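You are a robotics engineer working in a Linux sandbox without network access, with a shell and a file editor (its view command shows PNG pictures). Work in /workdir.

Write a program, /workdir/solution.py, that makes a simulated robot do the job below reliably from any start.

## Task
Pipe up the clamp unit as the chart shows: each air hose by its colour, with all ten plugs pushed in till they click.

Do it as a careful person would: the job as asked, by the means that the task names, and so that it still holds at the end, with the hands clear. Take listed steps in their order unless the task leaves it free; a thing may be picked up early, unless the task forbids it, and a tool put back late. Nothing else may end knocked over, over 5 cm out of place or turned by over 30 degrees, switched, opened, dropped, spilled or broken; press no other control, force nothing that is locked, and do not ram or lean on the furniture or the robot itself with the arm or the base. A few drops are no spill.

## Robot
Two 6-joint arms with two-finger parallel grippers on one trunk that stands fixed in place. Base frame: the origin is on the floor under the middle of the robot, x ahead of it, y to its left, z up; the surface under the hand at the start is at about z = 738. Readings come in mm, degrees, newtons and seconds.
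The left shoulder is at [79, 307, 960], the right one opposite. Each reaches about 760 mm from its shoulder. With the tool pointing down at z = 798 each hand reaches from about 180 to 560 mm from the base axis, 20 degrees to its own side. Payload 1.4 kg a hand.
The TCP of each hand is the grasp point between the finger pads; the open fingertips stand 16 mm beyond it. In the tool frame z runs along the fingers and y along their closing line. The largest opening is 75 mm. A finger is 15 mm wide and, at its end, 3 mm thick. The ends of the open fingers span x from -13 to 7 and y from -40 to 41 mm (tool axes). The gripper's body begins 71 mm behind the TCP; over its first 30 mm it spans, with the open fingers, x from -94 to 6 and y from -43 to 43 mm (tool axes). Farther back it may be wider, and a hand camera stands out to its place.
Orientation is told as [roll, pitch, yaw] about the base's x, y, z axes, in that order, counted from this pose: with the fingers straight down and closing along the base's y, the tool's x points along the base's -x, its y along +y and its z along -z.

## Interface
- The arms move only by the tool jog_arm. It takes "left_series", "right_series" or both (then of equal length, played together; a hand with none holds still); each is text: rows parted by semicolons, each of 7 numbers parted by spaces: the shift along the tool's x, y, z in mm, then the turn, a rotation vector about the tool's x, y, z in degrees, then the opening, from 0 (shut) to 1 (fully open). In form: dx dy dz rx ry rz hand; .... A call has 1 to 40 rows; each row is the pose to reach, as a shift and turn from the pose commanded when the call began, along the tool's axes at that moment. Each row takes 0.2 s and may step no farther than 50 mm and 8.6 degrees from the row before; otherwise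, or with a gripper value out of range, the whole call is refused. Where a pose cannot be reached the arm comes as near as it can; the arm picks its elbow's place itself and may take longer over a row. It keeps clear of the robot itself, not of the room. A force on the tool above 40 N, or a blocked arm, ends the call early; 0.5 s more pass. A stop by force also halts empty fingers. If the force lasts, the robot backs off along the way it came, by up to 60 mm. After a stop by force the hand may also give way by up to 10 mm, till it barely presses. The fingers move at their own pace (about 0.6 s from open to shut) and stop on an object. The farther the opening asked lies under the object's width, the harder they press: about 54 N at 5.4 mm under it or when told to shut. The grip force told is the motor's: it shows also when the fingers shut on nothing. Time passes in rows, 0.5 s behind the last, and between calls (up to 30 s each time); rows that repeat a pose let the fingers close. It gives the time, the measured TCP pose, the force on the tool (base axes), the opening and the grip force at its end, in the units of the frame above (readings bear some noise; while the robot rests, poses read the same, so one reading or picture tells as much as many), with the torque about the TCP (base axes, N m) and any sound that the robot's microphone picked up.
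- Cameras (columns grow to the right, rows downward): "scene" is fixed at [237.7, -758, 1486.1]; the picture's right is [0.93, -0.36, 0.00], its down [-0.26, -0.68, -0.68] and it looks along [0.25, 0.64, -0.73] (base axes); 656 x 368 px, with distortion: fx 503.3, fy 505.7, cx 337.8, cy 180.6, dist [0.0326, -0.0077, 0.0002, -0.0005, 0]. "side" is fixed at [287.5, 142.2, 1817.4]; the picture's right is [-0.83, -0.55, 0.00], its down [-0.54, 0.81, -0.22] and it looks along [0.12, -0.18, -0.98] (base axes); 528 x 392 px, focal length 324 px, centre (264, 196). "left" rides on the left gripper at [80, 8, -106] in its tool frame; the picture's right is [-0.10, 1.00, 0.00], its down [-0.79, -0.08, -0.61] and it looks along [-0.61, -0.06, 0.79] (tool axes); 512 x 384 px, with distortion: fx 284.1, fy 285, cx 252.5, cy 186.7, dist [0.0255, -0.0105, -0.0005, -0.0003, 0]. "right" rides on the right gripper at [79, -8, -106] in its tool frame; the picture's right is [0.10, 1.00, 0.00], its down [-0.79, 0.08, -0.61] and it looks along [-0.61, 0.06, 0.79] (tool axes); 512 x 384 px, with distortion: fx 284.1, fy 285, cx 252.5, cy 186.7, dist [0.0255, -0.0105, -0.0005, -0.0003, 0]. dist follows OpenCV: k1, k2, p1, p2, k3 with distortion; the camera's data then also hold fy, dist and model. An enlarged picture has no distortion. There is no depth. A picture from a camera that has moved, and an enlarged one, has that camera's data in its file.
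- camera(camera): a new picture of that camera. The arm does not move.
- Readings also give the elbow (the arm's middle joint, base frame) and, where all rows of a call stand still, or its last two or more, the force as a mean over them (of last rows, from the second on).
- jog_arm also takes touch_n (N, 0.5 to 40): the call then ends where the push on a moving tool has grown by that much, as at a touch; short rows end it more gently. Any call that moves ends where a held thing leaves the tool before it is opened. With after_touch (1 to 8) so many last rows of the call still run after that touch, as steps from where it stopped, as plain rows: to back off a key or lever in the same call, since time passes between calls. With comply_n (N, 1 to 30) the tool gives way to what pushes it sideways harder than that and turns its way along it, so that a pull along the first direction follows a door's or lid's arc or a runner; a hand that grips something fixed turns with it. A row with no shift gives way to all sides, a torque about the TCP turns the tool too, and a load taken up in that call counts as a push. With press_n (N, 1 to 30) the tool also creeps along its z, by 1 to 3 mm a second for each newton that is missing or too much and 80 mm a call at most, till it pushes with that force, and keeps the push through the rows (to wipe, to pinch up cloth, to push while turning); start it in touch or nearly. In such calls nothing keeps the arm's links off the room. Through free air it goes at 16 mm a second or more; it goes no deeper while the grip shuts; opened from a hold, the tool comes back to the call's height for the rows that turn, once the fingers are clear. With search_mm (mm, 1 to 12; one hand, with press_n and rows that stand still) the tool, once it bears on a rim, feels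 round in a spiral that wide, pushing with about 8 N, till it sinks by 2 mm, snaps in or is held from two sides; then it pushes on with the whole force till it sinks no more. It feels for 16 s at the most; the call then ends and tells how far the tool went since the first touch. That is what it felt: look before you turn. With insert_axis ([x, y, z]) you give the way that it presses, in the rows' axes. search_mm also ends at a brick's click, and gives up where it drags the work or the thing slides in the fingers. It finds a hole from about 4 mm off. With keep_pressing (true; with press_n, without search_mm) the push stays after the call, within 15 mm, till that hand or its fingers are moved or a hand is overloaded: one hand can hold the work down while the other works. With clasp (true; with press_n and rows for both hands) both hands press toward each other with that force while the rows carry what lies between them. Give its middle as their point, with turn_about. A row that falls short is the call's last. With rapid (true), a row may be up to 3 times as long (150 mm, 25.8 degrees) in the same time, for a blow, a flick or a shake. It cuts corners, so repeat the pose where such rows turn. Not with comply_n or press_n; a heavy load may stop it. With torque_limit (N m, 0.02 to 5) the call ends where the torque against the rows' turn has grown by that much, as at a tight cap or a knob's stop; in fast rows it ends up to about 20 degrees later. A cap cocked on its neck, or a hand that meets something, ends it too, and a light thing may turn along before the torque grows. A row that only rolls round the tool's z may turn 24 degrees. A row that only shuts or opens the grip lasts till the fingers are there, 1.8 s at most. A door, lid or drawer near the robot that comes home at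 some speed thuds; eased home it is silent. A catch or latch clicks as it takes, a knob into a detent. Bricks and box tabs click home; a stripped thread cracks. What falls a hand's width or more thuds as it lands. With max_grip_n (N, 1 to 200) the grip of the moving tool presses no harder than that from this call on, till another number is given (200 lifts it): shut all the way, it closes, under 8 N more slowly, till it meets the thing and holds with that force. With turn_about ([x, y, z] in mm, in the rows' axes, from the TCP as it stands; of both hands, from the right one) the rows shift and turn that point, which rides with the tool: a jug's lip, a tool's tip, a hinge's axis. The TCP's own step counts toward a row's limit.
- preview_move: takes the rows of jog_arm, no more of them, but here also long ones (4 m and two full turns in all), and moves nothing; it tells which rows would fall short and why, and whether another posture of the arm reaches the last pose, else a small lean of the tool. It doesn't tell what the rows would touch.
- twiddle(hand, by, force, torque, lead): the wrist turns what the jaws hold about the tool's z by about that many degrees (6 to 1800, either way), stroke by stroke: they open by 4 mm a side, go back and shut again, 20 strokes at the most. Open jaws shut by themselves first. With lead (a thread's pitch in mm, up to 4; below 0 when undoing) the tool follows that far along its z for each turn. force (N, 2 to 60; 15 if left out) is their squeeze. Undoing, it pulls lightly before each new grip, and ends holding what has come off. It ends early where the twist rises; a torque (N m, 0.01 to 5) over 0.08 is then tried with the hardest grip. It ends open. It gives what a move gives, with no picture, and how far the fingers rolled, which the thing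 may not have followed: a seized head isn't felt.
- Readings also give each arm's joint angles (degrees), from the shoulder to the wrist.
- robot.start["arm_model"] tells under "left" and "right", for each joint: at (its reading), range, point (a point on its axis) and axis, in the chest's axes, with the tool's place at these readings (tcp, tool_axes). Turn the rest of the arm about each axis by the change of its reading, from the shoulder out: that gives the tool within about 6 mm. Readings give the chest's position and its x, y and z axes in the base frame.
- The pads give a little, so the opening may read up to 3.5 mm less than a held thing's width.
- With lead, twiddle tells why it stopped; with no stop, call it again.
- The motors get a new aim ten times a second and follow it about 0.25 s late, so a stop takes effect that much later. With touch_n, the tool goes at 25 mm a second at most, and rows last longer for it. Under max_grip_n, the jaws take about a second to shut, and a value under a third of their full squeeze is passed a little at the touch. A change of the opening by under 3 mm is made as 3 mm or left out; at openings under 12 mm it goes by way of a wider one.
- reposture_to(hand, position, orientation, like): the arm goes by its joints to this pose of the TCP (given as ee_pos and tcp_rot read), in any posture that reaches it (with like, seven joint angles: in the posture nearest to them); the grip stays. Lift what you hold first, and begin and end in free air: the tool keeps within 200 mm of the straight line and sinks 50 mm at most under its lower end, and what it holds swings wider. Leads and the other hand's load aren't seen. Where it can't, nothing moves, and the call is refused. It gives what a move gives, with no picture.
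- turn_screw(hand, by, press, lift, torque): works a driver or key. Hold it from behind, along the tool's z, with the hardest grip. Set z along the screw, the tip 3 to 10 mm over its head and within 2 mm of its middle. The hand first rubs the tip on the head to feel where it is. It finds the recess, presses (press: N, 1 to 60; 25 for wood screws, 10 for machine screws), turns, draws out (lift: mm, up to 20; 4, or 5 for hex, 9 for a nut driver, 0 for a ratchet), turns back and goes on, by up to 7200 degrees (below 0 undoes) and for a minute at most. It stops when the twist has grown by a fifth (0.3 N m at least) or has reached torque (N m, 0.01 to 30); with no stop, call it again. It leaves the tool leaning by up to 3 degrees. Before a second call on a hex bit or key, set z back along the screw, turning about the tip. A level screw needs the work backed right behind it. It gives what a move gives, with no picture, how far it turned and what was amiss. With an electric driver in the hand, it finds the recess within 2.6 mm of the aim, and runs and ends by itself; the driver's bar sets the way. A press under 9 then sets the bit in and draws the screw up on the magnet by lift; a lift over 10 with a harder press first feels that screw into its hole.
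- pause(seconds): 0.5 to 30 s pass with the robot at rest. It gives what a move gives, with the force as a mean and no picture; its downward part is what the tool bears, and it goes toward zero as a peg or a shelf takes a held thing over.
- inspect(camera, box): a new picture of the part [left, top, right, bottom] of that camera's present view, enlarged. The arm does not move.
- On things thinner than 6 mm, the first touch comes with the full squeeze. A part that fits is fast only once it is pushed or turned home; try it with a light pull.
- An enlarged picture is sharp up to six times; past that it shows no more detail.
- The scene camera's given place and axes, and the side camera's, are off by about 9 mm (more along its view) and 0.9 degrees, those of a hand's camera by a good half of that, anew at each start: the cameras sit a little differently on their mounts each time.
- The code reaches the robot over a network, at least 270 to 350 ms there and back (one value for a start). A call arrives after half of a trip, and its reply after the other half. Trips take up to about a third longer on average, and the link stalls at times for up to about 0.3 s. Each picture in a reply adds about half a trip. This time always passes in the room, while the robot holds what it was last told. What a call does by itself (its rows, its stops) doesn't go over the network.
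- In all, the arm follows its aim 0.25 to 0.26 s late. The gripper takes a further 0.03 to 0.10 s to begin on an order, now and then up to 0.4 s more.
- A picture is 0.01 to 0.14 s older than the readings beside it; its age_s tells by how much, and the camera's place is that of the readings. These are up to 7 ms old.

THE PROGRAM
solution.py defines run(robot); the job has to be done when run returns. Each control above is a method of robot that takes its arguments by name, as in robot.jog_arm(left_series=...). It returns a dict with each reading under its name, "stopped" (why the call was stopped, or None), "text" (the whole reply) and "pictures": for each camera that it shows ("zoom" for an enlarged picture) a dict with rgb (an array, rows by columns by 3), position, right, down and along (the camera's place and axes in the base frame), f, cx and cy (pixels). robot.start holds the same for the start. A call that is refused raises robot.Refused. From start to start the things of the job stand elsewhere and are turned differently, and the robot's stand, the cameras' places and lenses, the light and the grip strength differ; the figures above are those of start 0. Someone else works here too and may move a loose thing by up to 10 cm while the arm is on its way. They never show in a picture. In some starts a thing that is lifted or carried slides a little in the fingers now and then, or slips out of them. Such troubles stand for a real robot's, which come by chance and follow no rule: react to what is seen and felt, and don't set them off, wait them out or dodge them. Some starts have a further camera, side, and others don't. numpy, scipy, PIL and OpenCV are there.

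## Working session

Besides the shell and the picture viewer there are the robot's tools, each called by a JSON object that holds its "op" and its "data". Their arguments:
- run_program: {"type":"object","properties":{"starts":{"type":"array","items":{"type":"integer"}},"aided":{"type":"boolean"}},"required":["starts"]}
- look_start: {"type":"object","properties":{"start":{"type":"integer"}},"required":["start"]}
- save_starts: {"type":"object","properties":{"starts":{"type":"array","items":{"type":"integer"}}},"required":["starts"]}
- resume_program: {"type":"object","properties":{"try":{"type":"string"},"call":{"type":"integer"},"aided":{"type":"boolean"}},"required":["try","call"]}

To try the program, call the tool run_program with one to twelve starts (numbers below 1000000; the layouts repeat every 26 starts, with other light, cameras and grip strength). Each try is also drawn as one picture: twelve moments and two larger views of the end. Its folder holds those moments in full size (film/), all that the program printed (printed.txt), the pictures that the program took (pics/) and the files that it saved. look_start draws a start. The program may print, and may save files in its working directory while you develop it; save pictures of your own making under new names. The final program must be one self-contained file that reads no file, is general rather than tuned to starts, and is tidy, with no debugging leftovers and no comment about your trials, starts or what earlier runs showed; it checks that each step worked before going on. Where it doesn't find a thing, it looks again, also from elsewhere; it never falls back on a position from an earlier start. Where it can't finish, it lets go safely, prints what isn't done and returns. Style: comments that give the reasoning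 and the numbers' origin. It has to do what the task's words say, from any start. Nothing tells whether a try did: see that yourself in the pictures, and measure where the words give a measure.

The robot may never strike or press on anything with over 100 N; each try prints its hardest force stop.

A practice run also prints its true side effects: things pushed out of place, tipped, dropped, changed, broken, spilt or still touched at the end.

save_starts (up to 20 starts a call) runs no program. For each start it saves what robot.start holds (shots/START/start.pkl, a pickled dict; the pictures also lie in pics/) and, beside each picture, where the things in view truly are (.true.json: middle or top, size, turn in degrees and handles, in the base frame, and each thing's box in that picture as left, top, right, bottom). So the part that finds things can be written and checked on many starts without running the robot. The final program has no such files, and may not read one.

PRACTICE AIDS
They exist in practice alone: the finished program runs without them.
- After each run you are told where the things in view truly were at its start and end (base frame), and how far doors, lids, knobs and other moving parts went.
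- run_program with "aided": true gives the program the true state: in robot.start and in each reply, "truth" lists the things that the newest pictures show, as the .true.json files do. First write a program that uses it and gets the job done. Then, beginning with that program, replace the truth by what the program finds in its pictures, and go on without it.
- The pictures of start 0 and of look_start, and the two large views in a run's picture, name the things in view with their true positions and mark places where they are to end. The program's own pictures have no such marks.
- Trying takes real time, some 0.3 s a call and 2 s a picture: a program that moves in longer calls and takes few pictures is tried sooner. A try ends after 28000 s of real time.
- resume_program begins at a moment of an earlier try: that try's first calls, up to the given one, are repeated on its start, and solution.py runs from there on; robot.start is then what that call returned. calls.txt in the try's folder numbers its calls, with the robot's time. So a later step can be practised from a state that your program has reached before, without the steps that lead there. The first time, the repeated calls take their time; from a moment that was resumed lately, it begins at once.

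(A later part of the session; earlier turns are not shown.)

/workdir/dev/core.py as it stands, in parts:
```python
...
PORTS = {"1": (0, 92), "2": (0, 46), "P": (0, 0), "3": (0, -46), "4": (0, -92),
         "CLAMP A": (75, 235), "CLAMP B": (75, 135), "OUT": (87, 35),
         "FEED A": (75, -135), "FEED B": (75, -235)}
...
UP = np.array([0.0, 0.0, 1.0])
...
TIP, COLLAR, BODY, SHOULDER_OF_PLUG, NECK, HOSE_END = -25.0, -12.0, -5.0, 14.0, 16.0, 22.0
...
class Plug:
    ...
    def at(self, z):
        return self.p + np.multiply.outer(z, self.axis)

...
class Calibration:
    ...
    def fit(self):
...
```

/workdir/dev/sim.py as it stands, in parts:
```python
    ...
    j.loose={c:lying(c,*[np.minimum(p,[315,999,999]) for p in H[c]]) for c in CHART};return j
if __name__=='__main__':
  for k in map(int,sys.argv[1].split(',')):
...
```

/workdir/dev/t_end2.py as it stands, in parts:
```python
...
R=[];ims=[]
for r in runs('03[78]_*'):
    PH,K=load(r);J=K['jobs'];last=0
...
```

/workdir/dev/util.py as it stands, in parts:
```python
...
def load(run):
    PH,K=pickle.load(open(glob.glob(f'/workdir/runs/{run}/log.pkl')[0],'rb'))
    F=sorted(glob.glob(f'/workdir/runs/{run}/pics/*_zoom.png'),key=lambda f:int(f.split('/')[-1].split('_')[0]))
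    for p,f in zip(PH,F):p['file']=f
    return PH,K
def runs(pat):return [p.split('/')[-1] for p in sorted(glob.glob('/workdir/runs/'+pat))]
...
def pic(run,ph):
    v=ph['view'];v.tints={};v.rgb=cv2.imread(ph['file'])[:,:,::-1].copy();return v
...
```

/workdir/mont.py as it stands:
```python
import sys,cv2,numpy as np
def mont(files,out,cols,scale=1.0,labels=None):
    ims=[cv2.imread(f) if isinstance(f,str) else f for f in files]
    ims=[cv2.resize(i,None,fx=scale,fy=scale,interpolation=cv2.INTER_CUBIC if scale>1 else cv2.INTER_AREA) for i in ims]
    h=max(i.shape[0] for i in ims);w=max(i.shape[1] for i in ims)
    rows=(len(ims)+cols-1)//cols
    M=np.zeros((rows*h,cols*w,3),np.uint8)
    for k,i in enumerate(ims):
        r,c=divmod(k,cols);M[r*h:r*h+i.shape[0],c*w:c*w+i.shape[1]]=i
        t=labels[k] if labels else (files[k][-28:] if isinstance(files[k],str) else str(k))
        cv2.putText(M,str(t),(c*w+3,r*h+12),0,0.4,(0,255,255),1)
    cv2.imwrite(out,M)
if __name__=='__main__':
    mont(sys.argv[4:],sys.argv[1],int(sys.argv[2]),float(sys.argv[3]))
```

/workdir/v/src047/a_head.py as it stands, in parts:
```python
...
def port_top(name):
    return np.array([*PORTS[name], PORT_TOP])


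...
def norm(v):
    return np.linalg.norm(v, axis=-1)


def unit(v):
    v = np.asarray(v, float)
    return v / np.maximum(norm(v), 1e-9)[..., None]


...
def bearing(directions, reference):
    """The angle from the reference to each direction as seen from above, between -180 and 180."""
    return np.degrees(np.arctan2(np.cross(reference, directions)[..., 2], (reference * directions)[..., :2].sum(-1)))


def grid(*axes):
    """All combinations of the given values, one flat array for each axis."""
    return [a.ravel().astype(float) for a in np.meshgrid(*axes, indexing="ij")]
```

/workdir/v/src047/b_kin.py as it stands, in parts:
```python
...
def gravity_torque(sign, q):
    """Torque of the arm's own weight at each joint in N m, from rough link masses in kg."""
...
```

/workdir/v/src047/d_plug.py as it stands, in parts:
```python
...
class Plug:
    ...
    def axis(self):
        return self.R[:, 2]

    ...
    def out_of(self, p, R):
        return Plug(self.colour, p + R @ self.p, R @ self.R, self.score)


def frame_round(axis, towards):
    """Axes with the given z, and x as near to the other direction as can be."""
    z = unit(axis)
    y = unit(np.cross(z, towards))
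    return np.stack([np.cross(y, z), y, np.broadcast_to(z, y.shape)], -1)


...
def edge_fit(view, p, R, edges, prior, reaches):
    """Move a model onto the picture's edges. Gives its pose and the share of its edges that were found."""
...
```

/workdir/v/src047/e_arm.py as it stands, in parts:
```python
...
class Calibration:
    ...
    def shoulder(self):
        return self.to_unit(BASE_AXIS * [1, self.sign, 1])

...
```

View /workdir/v/a.png

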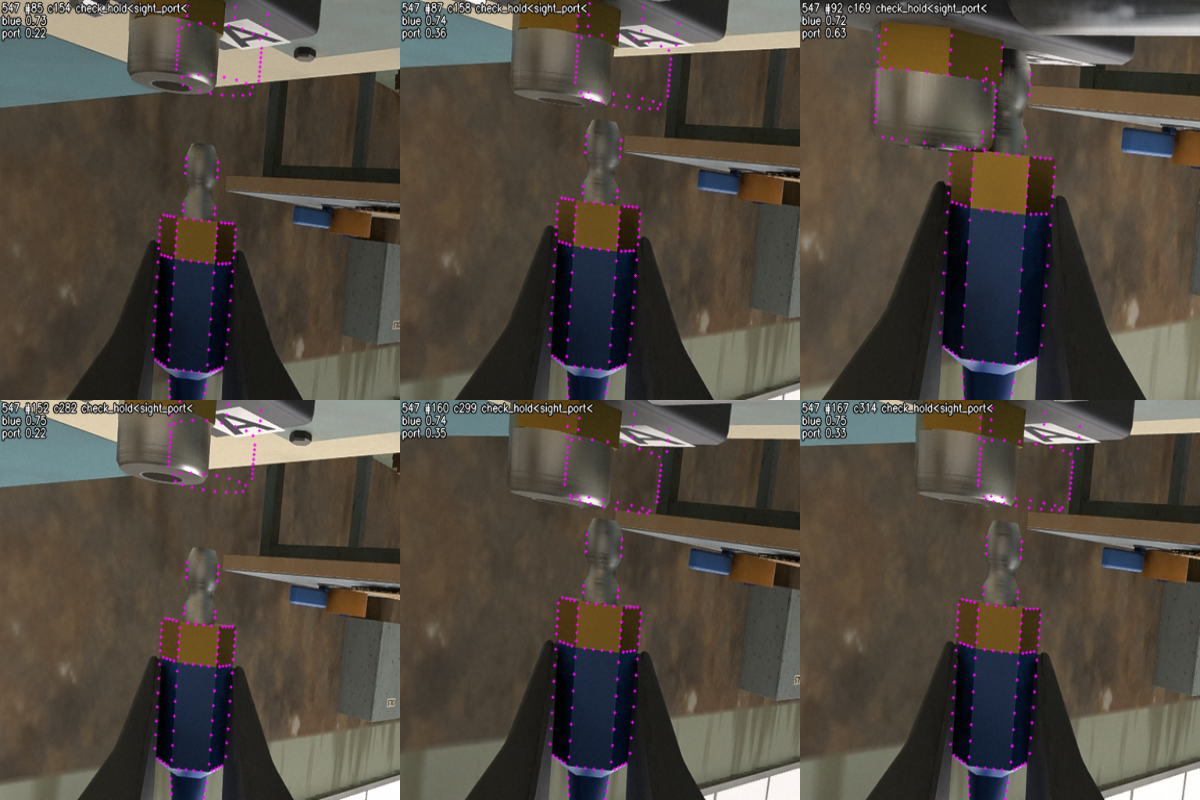

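```bash
cd /workdir/dev; cat > t_wp.py <<'E'
from util import *
import multiprocessing as mp
def fp(view,expected):
    def search(asides,ups,spread):
        def prior(p, axis):return np.concatenate([(p - expected) / spread, axis[..., :2] / 0.01], -1)
        fits = [edge_fit(view, expected + aside * across + up * UP, np.eye(3), port_edges, prior, (1.5, 0.7)) for aside, up in zip(*grid(asides, ups))]
        p, R, _ = max(fits, key=lambda fit: fit[2] - 0.007 * (norm(fit[0] - expected) / spread) ** 2)
        return edge_fit(view, p, R, port_edges, prior, (0.5, 0.4))[::2]
    across = unit(np.cross(UP, view.p - expected))
    return search(np.arange(-15,16,2.5),np.arange(-7.5,8,2.5),7.)
def f(run):
    PH,K=load(run);o=[]
    for i,p in enumerate(PH):
        for x in p['fits']:
            if x[0]=='port' and x[5]<.5:
                v=pic(run,p);e=min((port_top(n) for n in PORTS),key=lambda e:norm(e-x[3]));t=time.time();m,s=fp(v,e);B=frame_round(UP,e-v.p)
                o.append((run,i,round(x[5],2),round(s,2),((m-e)@B).round(1),round(time.time()-t,1),m))
        if len(o)>7:break
    return o
if __name__=='__main__':
    O=sum(mp.Pool(2).map(f,runs('04[456]_*')+runs('03[78]_*')),[]);pickle.dump(O,open('/tmp/wp.pkl','wb'))
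    for o in O:print(*o[:6])
E
OMP_NUM_THREADS=1 timeout 550 python3 t_wp.py
```

```text
044_start320 337 0.5 0.56 [ 2.1 -3.5 -2.1] 0.4
044_start320 338 0.42 0.46 [-0.6 -0.2  7.2] 0.4
044_start406 71 0.25 0.39 [2.7 2.7 7.6] 0.4
044_start406 96 0.49 0.49 [-0.6 -0.4  0.8] 0.4
044_start406 99 0.47 0.5 [ 7.1 -0.5 -0.1] 0.4
044_start406 100 0.46 0.5 [ 1.3 -2.   0.1] 0.4
044_start502 262 0.43 0.62 [1.3 1.8 1. ] 0.4
044_start502 300 0.24 0.73 [-3.2  8.2  0.2] 0.4
044_start502 302 0.18 0.76 [-2.7  8.9  2.4] 0.4
044_start502 307 0.24 0.45 [ 4.5  7.4 -2.5] 0.4
044_start502 308 0.2 0.78 [-2.9  8.8  2.8] 0.4
044_start502 310 0.23 0.77 [-2.4 10.   0.4] 0.4
044_start502 311 0.18 0.8 [-2.1  8.9  2.3] 0.4
044_start502 313 0.22 0.79 [-4.2 10.4  0.6] 0.4
044_start574 180 0.5 0.57 [ 1.5  3.1 -2.1] 0.4
044_start574 185 0.26 0.36 [0.4 2.4 3.5] 0.4
044_start574 192 0.25 0.34 [-4.8  0.2  3.3] 0.4
044_start574 193 0.18 0.19 [-0.6  4.7 -2.4] 0.4
044_start574 347 0.42 0.44 [-1.1 -0.4 -0.4] 0.4
044_start574 452 0.34 0.62 [-8.   9.3  0.6] 0.5
044_start596 223 0.49 0.43 [ 0.6 -1.8  0.3] 0.4
044_start596 230 0.42 0.39 [ 2.  -2.4  2. ] 0.4
044_start596 239 0.33 0.86 [ 7.7 -1.1 -1.8] 0.3
044_start599 130 0.34 0.76 [-11.   -9.5   1.6] 0.4
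044_start599 131 0.29 0.58 [-6.2 -9.   1.1] 0.4
044_start599 132 0.24 0.58 [-5.9 -9.   1.2] 0.4
044_start599 134 0.42 0.54 [-5.5 -9.4  4.1] 0.4
044_start599 135 0.37 0.57 [-5.3 -9.5  2.7] 0.4
044_start599 137 0.28 0.51 [ -6.3 -10.    1. ] 0.4
044_start599 276 0.37 0.37 [-1.3 -1.8  0.1] 0.4
044_start8 532 0.39 0.44 [-3.1 -2.9 -2.5] 0.4
045_start502 95 0.13 0.67 [-4.9  9.   0.1] 0.4
045_start502 96 0.13 0.67 [-4.3  8.7 -0.1] 0.4
045_start502 97 0.14 0.71 [-4.3  8.7 -0.2] 0.4
045_start502 148 0.31 0.37 [-1.8 -2.6  7. ] 0.4
045_start502 174 0.12 0.79 [-4.9  9.3  0.2] 0.4
045_start502 175 0.23 0.82 [-4.3  8.7  0.2] 0.5
045_start502 264 0.48 0.52 [2.1 1.7 2.7] 0.4
045_start601 538 0.48 0.48 [-1.7  1.4 -1.4] 0.4
045_start605 142 0.33 0.48 [-2.1 -5.1  5.7] 0.4
045_start605 194 0.36 0.32 [ 0.3  0.8 -0.1] 0.4
045_start605 195 0.34 0.44 [ 7.1 -0.   6.8] 0.4
045_start605 257 0.42 0.45 [-1.7 -0.6 -0.4] 0.4
045_start605 258 0.41 0.39 [ 4.9 -0.1 -0.7] 0.4
045_start605 259 0.38 0.38 [ 0.6 -2.9 -0.2] 0.4
045_start605 260 0.38 0.38 [ 1.8 -7.4  3. ] 0.4
045_start605 261 0.33 0.44 [ 1.1 -8.   7.1] 0.4
045_start607 248 0.47 0.8 [ 2.  -1.9  0.7] 0.4
045_start608 249 0.48 0.48 [-1.8  0.7  0.5] 0.4
046_start518 108 0.28 0.33 [ 2.2 -0.5 -0.2] 0.4
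046_start518 109 0.49 0.5 [ 1.5 -1.1 -0.4] 0.4
046_start518 110 0.33 0.46 [ 7.8 -0.6  1.2] 0.4
046_start518 112 0.47 0.51 [ 6.7 -0.3 -0.9] 0.4
046_start518 113 0.37 0.31 [ 7.  -0.7  1.6] 0.4
046_start518 114 0.48 0.49 [ 0.6 -1.5  0.3] 0.4
046_start518 115 0.4 0.42 [ 6.8 -0.2 -2. ] 0.4
046_start518 116 0.41 0.43 [ 1.4 -0.9  0.3] 0.4
046_start528 370 0.5 0.75 [-2.  -1.  -3.6] 0.4
046_start534 219 0.5 0.47 [ 2.6 -2.2  0.6] 0.4
046_start537 274 0.3 0.4 [-0.9  1.9  7.5] 0.4
046_start537 282 0.26 0.4 [-1.9  1.9  8.1] 0.4
046_start547 85 0.22 0.43 [-6.1 -9.8 -0.4] 0.4
046_start547 86 0.25 0.66 [-11.5  -9.6   1.5] 0.4
046_start547 87 0.36 0.36 [-0.3  2.5 -0.2] 0.4
046_start547 88 0.19 0.66 [-11.1  -9.6   1. ] 0.4
046_start547 89 0.2 0.72 [-10.6  -9.2   1.1] 0.4
046_start547 90 0.25 0.69 [-11.1  -9.3   1.5] 0.4
046_start547 91 0.31 0.71 [-10.8  -9.1   1.8] 0.4
046_start547 93 0.21 0.3 [-1.8  6.3 -0. ] 0.4
046_start565 215 0.44 0.47 [ 3.9  0.9 -0.2] 0.4
046_start565 216 0.45 0.59 [7.8 0.2 7.8] 0.4
046_start565 278 0.47 0.5 [ 1.9 -0.1 -0.6] 0.4
046_start565 279 0.37 0.38 [1.3 2.1 0.5] 0.4
046_start565 280 0.38 0.4 [2.1 0.9 2.6] 0.4
046_start565 281 0.39 0.49 [ 5.6  0.5 -0.1] 0.4
046_start565 282 0.47 0.51 [3.2 0.3 0.4] 0.4
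046_start565 284 0.39 0.48 [-0.6 -0.1 -0.6] 0.4
037_start102 101 0.36 0.4 [ 2.1 -0.3 -0.5] 0.4
037_start102 103 0.49 0.51 [-0.  -0.3 -2.2] 0.4
037_start112 213 0.49 0.55 [-1.9  0.4  1. ] 0.4
037_start321 200 0.29 0.41 [ 1.5 -7.2  1.5] 0.4
037_start322 125 0.49 0.4 [ 5.2 -0.5 -3.1] 0.4
037_start322 131 0.49 0.5 [ 0.9 -0.5 -0.6] 0.4
037_start322 186 0.32 0.36 [ 1.7  7.9 -4.7] 0.4
037_start322 187 0.32 0.49 [-4.7 10.4 -2.3] 0.4
037_start322 259 0.32 0.48 [ 7.4 -0.2 -1.6] 0.4
037_start322 261 0.34 0.34 [0.5 1.7 4.7] 0.4
037_start322 454 0.46 0.48 [-1.7 -1.1  0.1] 0.4
037_start8 102 0.38 0.48 [1.2 1.6 4.4] 0.5
037_start8 383 0.49 0.44 [-4.4  0.4  3.1] 0.4
037_start8 387 0.29 0.48 [ 7.   1.7 -1.1] 0.4
037_start8 400 0.44 0.4 [-0.8 -0.5  0.2] 0.4
037_start8 401 0.4 0.3 [-2.3  0.2  5.4] 0.3
037_start8 408 0.43 0.34 [-0.2 -3.1  7.4] 0.4
037_start8 438 0.44 0.38 [ 2.7 -5.   7.1] 0.4
037_start8 443 0.49 0.49 [-0.3 -0.3  0.2] 0.4
038_start320 485 0.31 0.51 [-8.3  5.5 -2.5] 0.4
038_start320 486 0.29 0.32 [-3.8  4.3 -1.8] 0.4
038_start320 493 0.25 0.38 [-9.2  6.3 -3. ] 0.4
038_start323 56 0.33 0.39 [-0.6 -7.5  7.5] 0.4
038_start323 57 0.38 0.36 [ 1.1 -4.7  7.6] 0.4
038_start323 58 0.31 0.41 [-3.3  2.9 -4.3] 0.4
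038_start400 137 0.45 0.49 [ 4.3 -2.   0.9] 0.4
038_start400 180 0.46 0.48 [ 0.8  0.3 -0.2] 0.4
038_start400 181 0.5 0.44 [ 0.1  0.3 -0.2] 0.4
038_start400 182 0.41 0.41 [-0.1  0.9 -2.3] 0.4
038_start400 188 0.36 0.37 [ 1.1 -5.3  5.3] 0.4
038_start400 194 0.44 0.44 [-0.   0.2 -0.1] 0.4
038_start401 214 0.49 0.44 [ 2.   1.1 -1.2] 0.4
038_start401 225 0.46 0.49 [-2.5  1.5  0.1] 0.4
038_start403 160 0.18 0.77 [-5.1 10.6  0.9] 0.4
038_start403 254 0.18 0.77 [-9.8  8.5  0.2] 0.4
038_start403 258 0.18 0.75 [-8.5  8.2  1.3] 0.4
038_start405 50 0.28 0.4 [-0.2 12.6 -2.8] 0.4
038_start405 175 0.45 0.49 [ 4.5 -0.5 -0.9] 0.4
038_start405 179 0.37 0.4 [3.  0.7 2.1] 0.5
038_start405 180 0.39 0.4 [ 2.7 -4.6  7.9] 0.4
038_start405 242 0.47 0.46 [-0.4  0.8  0.1] 0.5
038_start406 114 0.48 0.51 [ 2.1 -2.   0.2] 0.4
038_start408 105 0.49 0.51 [ 3.2  1.2 -0.4] 0.4
038_start408 106 0.49 0.49 [ 3.6  0.1 -0.2] 0.4
038_start408 107 0.48 0.51 [ 1.2 -0.4 -1.9] 0.4
038_start408 230 0.42 0.41 [2.7 0.2 0.3] 0.4
038_start408 231 0.35 0.42 [-2.9  2.8  8.7] 0.4
038_start408 232 0.38 0.41 [-1.7 -0.   0.3] 0.4
038_start408 233 0.47 0.47 [-0.7  0.4  0.8] 0.5
038_start408 234 0.3 0.41 [-0.9  0.4  8. ] 0.4
038_start8 307 0.48 0.5 [-2.1  2.5 -2.1] 0.4
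038_start8 321 0.49 0.51 [-2.1  2.5 -1.8] 0.4
038_start8 328 0.49 0.58 [2.4 2.7 0. ] 0.4
038_start8 332 0.47 0.48 [-0.8  2.7 -2. ] 0.4
038_start8 393 0.44 0.5 [-4.   2.2 -0.4] 0.4
038_start8 395 0.21 0.4 [-7.7  3.5 -2.4] 0.4
```

```bash
cd /workdir/dev; cat > t_ce.py <<'E'
from util import *
import re
R=[]
for run in runs('04[456]_*')+runs('03[78]_*'):
    PH,K=load(run)
    for i,p in enumerate(PH):
        if p['tag'].endswith('push'):
            pl=[x for x in p['fits'] if x[0]=='plug'];po=[x for x in p['fits'] if x[0]=='port']
            if not pl or not po:continue
            x=max(pl,key=lambda x:x[5]);w=Plug('red',x[3],x[4]).out_of(*p['tool']).at(COLLAR);n=min(PORTS,key=lambda n:norm(port_top(n)-w));e=port_top(n);B=frame_round(UP,e-p['view'].p)
            R.append((run,i,p['side'][0],n,(w-e)@B,(po[0][3]-e)@B,po[0][5],p['q'],p['x'],len(K[p['side']].sightings)))
pickle.dump(R,open('/tmp/ce.pkl','wb'))
E=np.array([r[4] for r in R]);print(len(R),E.mean(0),E.std(0),np.percentile(abs(E),[90,97,99],0))
for r in R:
    if abs(r[4][:2]).max()>5.5:print(*r[:6],'%.2f'%r[6],r[7].round(),r[8][9:15],r[9])
E
python3 t_ce.py
```

```text
553 [ 0.3 -0.   0.3] [1.3 1.3 1.2] [[1.7 1.5 1.3]
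 [3.  2.8 2.8]
 [4.8 6.  5.5]]
044_start596 247 r CLAMP B [ 7.5 -1.8  0.5] [ 7.6 -1.7  0.5] 0.84 [ 34.  79.  31.  47.  30. -68.] [ 2.4 -1.7  0.9  5.3 -2.8 -0.2] 9
045_start502 102 l OUT [-5.7 11.9  1.2] [-4.3 12.   1.1] 0.62 [ 20.  73.  37.  53.  36. -72.] [ 4.2 -0.9 -2.4  1.7  2.2  3.9] 9
045_start502 182 l CLAMP B [-4.7  9.1  1.2] [-3.1  9.7  0.8] 0.67 [ 10.  70.  41.  65.  39. -85.] [ 4.2 -0.9 -2.4  1.7  2.2  3.9] 9
045_start502 299 l CLAMP A [-2.3  7.3  0.7] [-1.5  7.4  0.8] 0.75 [ -2.  68.  48.  63.  33. -93.] [ 4.2 -0.9 -2.4  1.7  2.2  3.9] 9
046_start528 190 l CLAMP A [1.7 6.7 4.4] [1.7 6.5 4.3] 0.66 [  5.  71.  41.  48.  38. -67.] [ 4.4 -1.  -2.8 -3.3  1.  12.4] 8
038_start320 497 l 4 [-11.4   6.8  -2. ] [-5.8  6.7 -2.5] 0.72 [ 63.  79.  29.  52.  30. -71.] [ 4.1 -0.9 -2.   0.1 -2.5 -8.2] 8
038_start403 160 l OUT [-4.8 10.7  1. ] [0.  0.4 0.2] 0.18 [ 44.  74.  38.  26.  52. -36.] [ 3.5 -1.8  0.1 -1.  -0.7 -7.9] 8
```

```bash
cd /workdir/dev; grep -n "def gravity_torque" -B2 -A14 ../src/b_kin.py; cat > e.py <<'E'
from util import *
R=pickle.load(open('/tmp/ce.pkl','rb'))
for r in sorted([r for r in R if r[7][2]<55 and r[7][4]<56],key=lambda r:r[7][4]):
    print(r[0][:3],r[0][9:],r[2],r[3][:1]+r[3][-1],r[4],r[7].round().astype(int),r[8][9:12],gravity_torque(1 if r[2]=='r' else -1,r[7])[3:].round(2).tolist())
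E
python3 e.py | sed 's/  */ /g'
```

```text
55-
56-
57:def gravity_torque(sign, q):
58-    """Torque of the arm's own weight at each joint in N m, from rough link masses in kg."""
59-    _, R, points, axes = forward(sign, q)
60-    shoulder, elbow, wrist, knuckle = (points[..., i, :] for i in range(1, 5))
61-    links = [(1.5, (shoulder + elbow) / 2), (1.0, (elbow + wrist) / 2), (0.5, knuckle),
62-             (0.4, knuckle + 35 * R[..., 2]), (0.7, knuckle + R @ np.array([12.0, 0, 95]))]
63-    torque = np.zeros(np.shape(q))
64-    for link, (mass, centre) in enumerate(links, 2):
65-        moment = np.cross(centre[..., None, :] - points, -9.81e-3 * mass * UP)
66-        torque[..., :link] += np.sum(moment * axes, -1)[..., :link]
67-    return torque
68-
69-
044 505 r FA [1. 0.6 0.3] [ -6 71 50 44 23 -75] [-1.9 -0.2 1.9] [0.39, 0.67, 0.0]
045 604 r CB [ 0.4 0.4 -0.3] [ 29 72 45 60 24 -87] [ 0.1 2.4 -1.7] [0.06, 0.69, -0.0]
046 534 r CB [ 1.5 -1.4 0.7] [ -1 72 45 66 25 -88] [-2.7 1.1 -1.4] [-0.07, 0.68, -0.01]
046 528 r OT [-0.7 -1.2 -1.8] [ 10 70 47 45 25 -73] [ 3.5 2.4 -0.9] [0.46, 0.65, 0.0]
038 408 l FA [-0.8 -0.3 0.5] [ 33 69 53 70 26 -109] [-0.9 -1.3 5.1] [-0.3, 0.66, 0.01]
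045 604 l FA [-0.8 5.5 1.8] [ 40 77 36 45 26 -64] [ 2.1 2.4 -5. ] [0.55, 0.63, -0.0]
045 607 r CB [ 1.5 -2. 0.9] [ 27 72 44 66 26 -96] [2.9 0.4 2.3] [-0.04, 0.67, 0.01]
046 527 r CB [ 0.7 -1.1 0.2] [ -3 69 49 68 26 -95] [-0.6 1.1 -0.9] [-0.18, 0.67, -0.0]
044 406 l FB [1.3 1.1 1.1] [ -13 68 51 68 27 -101] [2.8 0.2 0.5] [-0.19, 0.66, 0.0]
046 565 l FB [ 0.2 -0.3 0.3] [ 47 71 46 45 27 -68] [ 0. 1. -2.2] [0.44, 0.64, -0.0]
045 607 l FA [0.6 1. 3.7] [ 43 80 31 39 27 -59] [ 1. -1.9 0.2] [0.76, 0.58, 0.0]
046 512 r CA [1.1 0.6 1.5] [ 2 73 43 54 27 -78] [-1.3 -1. -2.7] [0.26, 0.65, -0.0]
038 404 r CB [0.8 0.3 0.7] [ 14 73 41 55 28 -73] [-2.5 1.1 -1.5] [0.28, 0.65, -0.01]
045 601 l FA [1.3 0.6 0.4] [ 47 76 42 25 28 -53] [ 1.3 0.8 -0.2] [0.93, 0.53, 0.0]
037 111 r CA [0.4 1.1 0.8] [ 4 75 37 49 28 -65] [-0.7 1. -0.8] [0.51, 0.63, -0.0]
038 323 l OT [ 0.7 -0.3 0.4] [ 34 73 45 42 28 -72] [ 0.6 -0.3 3. ] [0.53, 0.62, 0.01]
044 574 l 44 [-2.6 3.3 0.6] [ 23 77 35 42 28 -64] [ 1.7 -1.5 -0.4] [0.66, 0.6, 0.0]
046 509 l FB [-0.3 -0.2 0.4] [ -5 74 40 51 28 -74] [-0.3 0.2 0.2] [0.41, 0.64, 0.0]
045 607 l FA [ 0.6 -0. 2.9] [ 44 75 42 30 28 -57] [ 1. -1.9 0.2] [0.84, 0.56, 0.0]
037 302 l FB [1.3 1.7 0.5] [ -13 68 51 68 28 -101] [2.6 0.3 0.2] [-0.18, 0.65, 0.0]
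037 111 r CB [ 0.5 -1.1 0.6] [ -3 71 45 73 28 -95] [-0.7 1. -0.8] [-0.22, 0.65, -0.0]
038 406 l FB [-0.2 1.3 0.5] [ -14 68 50 69 28 -100] [2.8 0.2 0.5] [-0.19, 0.65, 0.0]
045 608 l CA [3. 0.1 1.1] [ -2 69 47 52 29 -72] [-3.2 0.2 -2.1] [0.28, 0.64, -0.01]
045 607 l FA [-0.1 0.7 0.4] [ 44 77 38 33 30 -56] [ 1. -1.9 0.2] [0.82, 0.55, 0.0]
046 534 r CA [0.8 0.4 1.4] [ 7 74 43 34 30 -56] [-2.7 1.1 -1.4] [0.74, 0.57, -0.0]
037 200 r CA [0.7 0.5 0.1] [ 3 71 45 51 30 -72] [-1.2 -1. -2.7] [0.32, 0.63, -0.0]
037 321 l FA [0.7 0.7 0.7] [ 44 81 30 39 30 -57] [ 1. -1.9 -0.3] [0.77, 0.56, 0.0]
037 201 r CB [ 0.3 -0.8 -0.1] [ -3 69 49 73 30 -99] [-2.5 -2.3 -0.6] [-0.31, 0.63, -0.01]
044 596 r CB [ 7.5 -1.8 0.5] [ 34 79 31 47 30 -68] [ 2.4 -1.7 0.9] [0.62, 0.59, 0.01]
038 320 l 44 [-11.4 6.8 -2. ] [ 63 79 29 52 30 -71] [ 4.1 -0.9 -2. ] [0.52, 0.61, 0.0]
037 308 r CB [1. 0.2 0.8] [ -6 74 38 67 30 -91] [-0.3 0.5 3.8] [0.03, 0.64, 0.0]
045 601 l OT [ 0.4 1.1 -0.8] [ 32 66 54 61 30 -94] [ 1.3 0.8 -0.2] [-0.04, 0.64, 0.0]
038 400 l OT [ 4. -0.7 0.7] [ 38 76 34 74 30 -90] [-3.4 0.2 -2.5] [-0.14, 0.64, -0.01]
038 405 r CB [2.4 0.8 0.5] [ 46 72 43 52 30 -79] [-1.2 -0.6 3.9] [0.36, 0.62, 0.01]
045 600 r FA [-0.3 -1.8 0.3] [ 24 73 38 79 30 -98] [-2.5 0.8 -2.1] [-0.29, 0.63, -0.0]
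046 565 r CB [ 1. -0.6 0.3] [ 50 68 51 65 31 -92] [-2.4 -2.3 0.1] [-0.12, 0.64, -0.0]
038 8 l OT [-5.3 2.8 -0.3] [ 48 71 43 67 31 -97] [ 4.2 -1. -2.2] [-0.03, 0.63, 0.01]
045 608 r OT [0.9 0.3 0.3] [ 16 71 43 50 32 -68] [-0.9 0.4 -1.9] [0.43, 0.61, -0.0]
045 610 r CB [ 2.8 -1.5 0.3] [ 41 75 40 37 32 -62] [ 3.3 -0.5 1.1] [0.75, 0.55, 0.01]
038 405 l FA [0.1 0.1 0. ] [ 34 68 48 69 32 -95] [-0.3 0.2 0.4] [-0.15, 0.62, -0.0]
037 201 r CA [1.5 0.6 0.3] [ 7 70 48 42 33 -67] [-2.5 -2.3 -0.6] [0.51, 0.59, -0.0]
045 604 l OT [-0.7 0.9 0.4] [ 24 67 53 71 33 -100] [ 2.1 2.4 -5. ] [-0.28, 0.61, -0.0]
044 407 l OT [1.2 0.5 0.4] [ 11 68 47 63 33 -89] [-0.5 1.4 0.1] [0.05, 0.62, 0.0]
045 607 l OT [-1.6 0.4 -0.6] [ 29 75 37 75 33 -99] [ 1. -1.9 0.2] [-0.2, 0.61, -0.0]
045 603 l OT [0.7 1.4 0.1] [ 30 71 43 63 33 -85] [ 2.6 2.7 -5.8] [0.1, 0.62, -0.0]
046 530 l OT [0.4 1. 0.1] [ 38 71 43 66 33 -83] [-3.4 0.2 -1.8] [-0.01, 0.62, -0.01]
044 505 l OT [-0.1 0.2 -0.1] [ 26 73 40 45 33 -68] [ 0.6 -0.4 2.6] [0.57, 0.58, 0.0]
038 402 l OT [0.4 0.5 0.2] [ 5 65 53 65 33 -94] [0.4 0.4 1.4] [-0.07, 0.62, 0.0]
045 608 r CB [1.1 0.6 0. ] [ 25 78 35 29 33 -45] [-0.9 0.4 -1.9] [0.97, 0.5, -0.0]
045 502 l CA [-2.3 7.3 0.7] [ -2 68 48 63 33 -93] [ 4.2 -0.9 -2.4] [0.02, 0.61, 0.0]
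037 8 l 44 [ 0.7 -0. 3.2] [ 65 72 40 46 33 -70] [ 4.2 -0.8 -2.1] [0.6, 0.57, 0.01]
044 323 l CB [ 1.5 0. -0.2] [ 27 71 45 70 34 -102] [ 0.6 -0.2 3. ] [-0.17, 0.61, 0.0]
038 408 r OT [-0.1 -0.6 1.5] [ 38 66 53 67 34 -94] [-1.4 -1. -2.3] [-0.17, 0.61, -0.0]
045 609 l CB [ 1.4 -0.7 0.4] [ 26 68 49 68 35 -99] [ 0.5 -0.3 3.2] [-0.12, 0.6, 0.0]
038 401 l CB [ 0.7 -0.3 0. ] [ 13 67 49 51 35 -77] [ 0.5 -0.3 2.8] [0.37, 0.59, 0.0]
038 320 l 44 [-1.1 1.2 -0.3] [ 66 71 44 41 35 -65] [ 4.1 -0.9 -2. ] [0.66, 0.55, 0.01]
044 505 l CB [-0.1 -0. -0.2] [ 23 65 54 71 35 -107] [ 0.6 -0.4 2.6] [-0.28, 0.59, 0.0]
046 527 r CA [-0.3 0.9 0. ] [ 6 73 38 48 35 -66] [-0.6 1.1 -0.9] [0.55, 0.57, 0.0]
044 407 l 44 [ 0.4 -0. 0.2] [ 26 73 40 36 35 -52] [-0.5 1.4 0.1] [0.82, 0.52, -0.0]
038 408 r CB [1.2 0.6 0.3] [ 48 74 37 57 35 -73] [-1.4 -1. -2.3] [0.31, 0.59, -0.0]
037 308 r CA [0.6 0.3 0.5] [ 0 77 36 32 35 -52] [-0.3 0.5 3.8] [0.93, 0.5, 0.0]
044 505 r FB [ 0.6 0.7 -0.2] [-10 75 39 32 35 -52] [-1.9 -0.2 1.9] [0.88, 0.51, 0.0]
037 8 l 44 [ 3.6 -1.9 0.4] [ 66 70 44 42 35 -66] [ 4.2 -0.8 -2.1] [0.65, 0.55, 0.01]
038 320 l 44 [ 0.1 0.1 -0.6] [ 66 68 50 35 35 -63] [ 4.1 -0.9 -2. ] [0.72, 0.54, 0.01]
037 320 l 44 [-1.8 2. 4.6] [ 66 72 41 45 36 -67] [ 4.1 -1. -2. ] [0.63, 0.55, 0.01]
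044 323 l OT [ 1.4 -0.8 -0.1] [ 36 71 45 44 36 -71] [ 0.6 -0.2 3. ] [0.56, 0.56, 0.01]
037 320 l 44 [-5.4 4. -1.7] [ 65 75 35 48 36 -68] [ 4.1 -1. -2. ] [0.59, 0.55, 0.0]
038 320 l 44 [ 1.1 -0.8 -1.1] [ 66 69 48 38 36 -63] [ 4.1 -0.9 -2. ] [0.7, 0.54, 0.0]
038 320 l 44 [ 0. 0.1 -0.7] [ 66 69 48 37 36 -64] [ 4.1 -0.9 -2. ] [0.71, 0.53, 0.01]
045 502 l OT [-5.7 11.9 1.2] [ 20 73 37 53 36 -72] [ 4.2 -0.9 -2.4] [0.47, 0.56, 0.0]
045 574 l 44 [-0. 1.2 0.5] [ 25 73 39 41 37 -59] [ 1.7 -1.5 -0.4] [0.73, 0.53, 0.0]
038 407 l OT [1.1 0.6 0.6] [ 12 68 43 66 37 -86] [-0.6 1.3 0.1] [0.05, 0.58, -0.0]
037 112 l 44 [ 0.4 -0.3 0.3] [ 66 71 45 40 37 -66] [ 4.2 -1. -3.1] [0.66, 0.54, 0.01]
045 574 l 44 [ 0.4 1.3 -0. ] [ 25 74 37 43 37 -62] [ 1.7 -1.5 -0.4] [0.71, 0.52, 0.0]
044 574 l 44 [1.2 1. 0.9] [ 25 74 39 41 37 -59] [ 1.7 -1.5 -0.4] [0.73, 0.52, 0.0]
046 528 l CA [1.7 6.7 4.4] [ 5 71 41 48 38 -67] [ 4.4 -1. -2.8] [0.56, 0.54, 0.0]
037 320 l 44 [ 2.2 -1.3 -1. ] [ 67 66 54 32 38 -62] [ 4.1 -1. -2. ] [0.77, 0.51, 0.01]
045 502 l CB [-4.7 9.1 1.2] [ 10 70 41 65 39 -85] [ 4.2 -0.9 -2.4] [0.13, 0.57, 0.0]
037 320 l 44 [1.3 0.6 8. ] [ 67 70 42 44 39 -63] [ 4.1 -1. -2. ] [0.67, 0.52, 0.0]
044 320 l FA [-0.7 4.2 -1.1] [ 62 79 35 17 39 -36] [ 4.1 -1. -1.9] [1.24, 0.38, 0.0]
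038 401 l OT [-0.4 -0.2 0.4] [ 23 71 42 40 39 -61] [ 0.5 -0.3 2.8] [0.76, 0.5, 0.01]
045 602 l CB [0.7 1.6 0. ] [ 11 66 50 66 40 -99] [ 1.9 -2.2 7.3] [-0.02, 0.56, 0.01]
037 112 l 44 [0.6 0.1 6. ] [ 67 70 44 42 40 -64] [ 4.2 -1. -3.1] [0.67, 0.51, 0.0]
037 112 l 44 [-1.6 0.7 8.6] [ 67 71 41 45 40 -66] [ 4.2 -1. -3.1] [0.65, 0.51, 0.01]
037 112 l 44 [0.2 0.5 8.4] [ 67 71 42 44 40 -65] [ 4.2 -1. -3.1] [0.66, 0.51, 0.01]
037 112 l 44 [-1.8 1.5 9. ] [ 67 72 40 45 40 -65] [ 4.2 -1. -3.1] [0.65, 0.51, 0.0]
037 112 l 44 [-0.1 0.3 5.8] [ 67 70 44 42 40 -63] [ 4.2 -1. -3.1] [0.68, 0.51, 0.0]
038 401 l CA [ 1.7 -0.2 0.5] [ 4 66 48 62 41 -90] [ 0.5 -0.3 2.8] [0.13, 0.54, 0.01]
038 323 l CB [ 0.9 -0.2 0.3] [ 28 70 42 74 41 -101] [ 0.6 -0.3 3. ] [-0.15, 0.54, 0.0]
038 407 l FA [ 0.3 -0.5 0.6] [ 22 79 38 10 41 -27] [-0.6 1.3 0.1] [1.34, 0.34, -0.0]
044 407 r FB [-1.6 -1.1 -0.2] [ 3 75 40 23 41 -37] [-0.9 -0.3 -2.5] [1.1, 0.42, -0.0]
038 404 l CA [ 1.5 -0.6 0.3] [ 14 74 36 44 44 -55] [-0.6 -1.6 -1. ] [0.72, 0.47, -0.0]
044 407 l FA [ 1.3 -0.7 0.7] [ 24 78 33 19 48 -28] [-0.5 1.4 0.1] [1.31, 0.32, -0.0]
038 403 l OT [-4.8 10.7 1. ] [ 44 74 38 26 52 -36] [ 3.5 -1.8 0.1] [1.18, 0.33, 0.0]
```

```bash
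cd /workdir/dev; cat > t_ce2.py <<'E'
from util import *
R=[]
for run in runs('04[456]_*')+runs('03[78]_*'):
    PH,K=load(run)
    for i,p in enumerate(PH):
        if p['tag'].endswith('push'):
            pl=[x for x in p['fits'] if x[0]=='plug'];po=[x for x in p['fits'] if x[0]=='port']
            if not pl or not po:continue
            x=max(pl,key=lambda x:x[5]);w=Plug('red',x[3],x[4]).out_of(*p['tool']).at(COLLAR);n=min(PORTS,key=lambda n:norm(port_top(n)-w));e=port_top(n);m=K[p['side']];d=e-m.shoulder();B=frame_round(UP,d)
            R.append((run,p['side'][0],n,(w-e)@B,round(norm(d[:2])),round(bearing(e-p['view'].p,d))))
E=np.array([r[3] for r in R]);print(len(R),E.mean(0),E.std(0),np.percentile(abs(E),[50,90,97,99],0))
for r in R:
    if abs(r[3][:2]).max()>4.5:print(*r,int(r[0][9:])%26)
E
python3 t_ce2.py
```

```text
553 [0.3 0.1 0.3] [1.1 1.5 1.2] [[0.4 0.7 0.4]
 [1.3 1.9 1.3]
 [2.1 3.3 2.8]
 [4.6 5.7 5.5]]
044_start596 r CLAMP B [4.2 6.5 0.5] 593 71 24
045_start502 l OUT [10.2  8.4  1.2] 561 -76 8
045_start502 l CLAMP B [8.5 5.8 1.2] 521 -83 8
045_start502 l CLAMP A [7.1 2.9 0.7] 510 -85 8
045_start604 l FEED A [4.9 2.4 1.8] 589 -72 6
046_start528 l CLAMP A [6.9 0.3 4.4] 568 -73 8
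037_start320 l 4 [ 1.8  6.5 -1.7] 582 -69 8
037_start8 l 4 [-1.4 -4.6  5.4] 585 -64 8
038_start320 l 4 [ 2.9 12.9 -2. ] 582 -72 8
038_start403 l OUT [ 5.  10.7  1. ] 641 -49 13
038_start8 l OUT [ 2.1  5.6 -0.3] 519 -83 8
```

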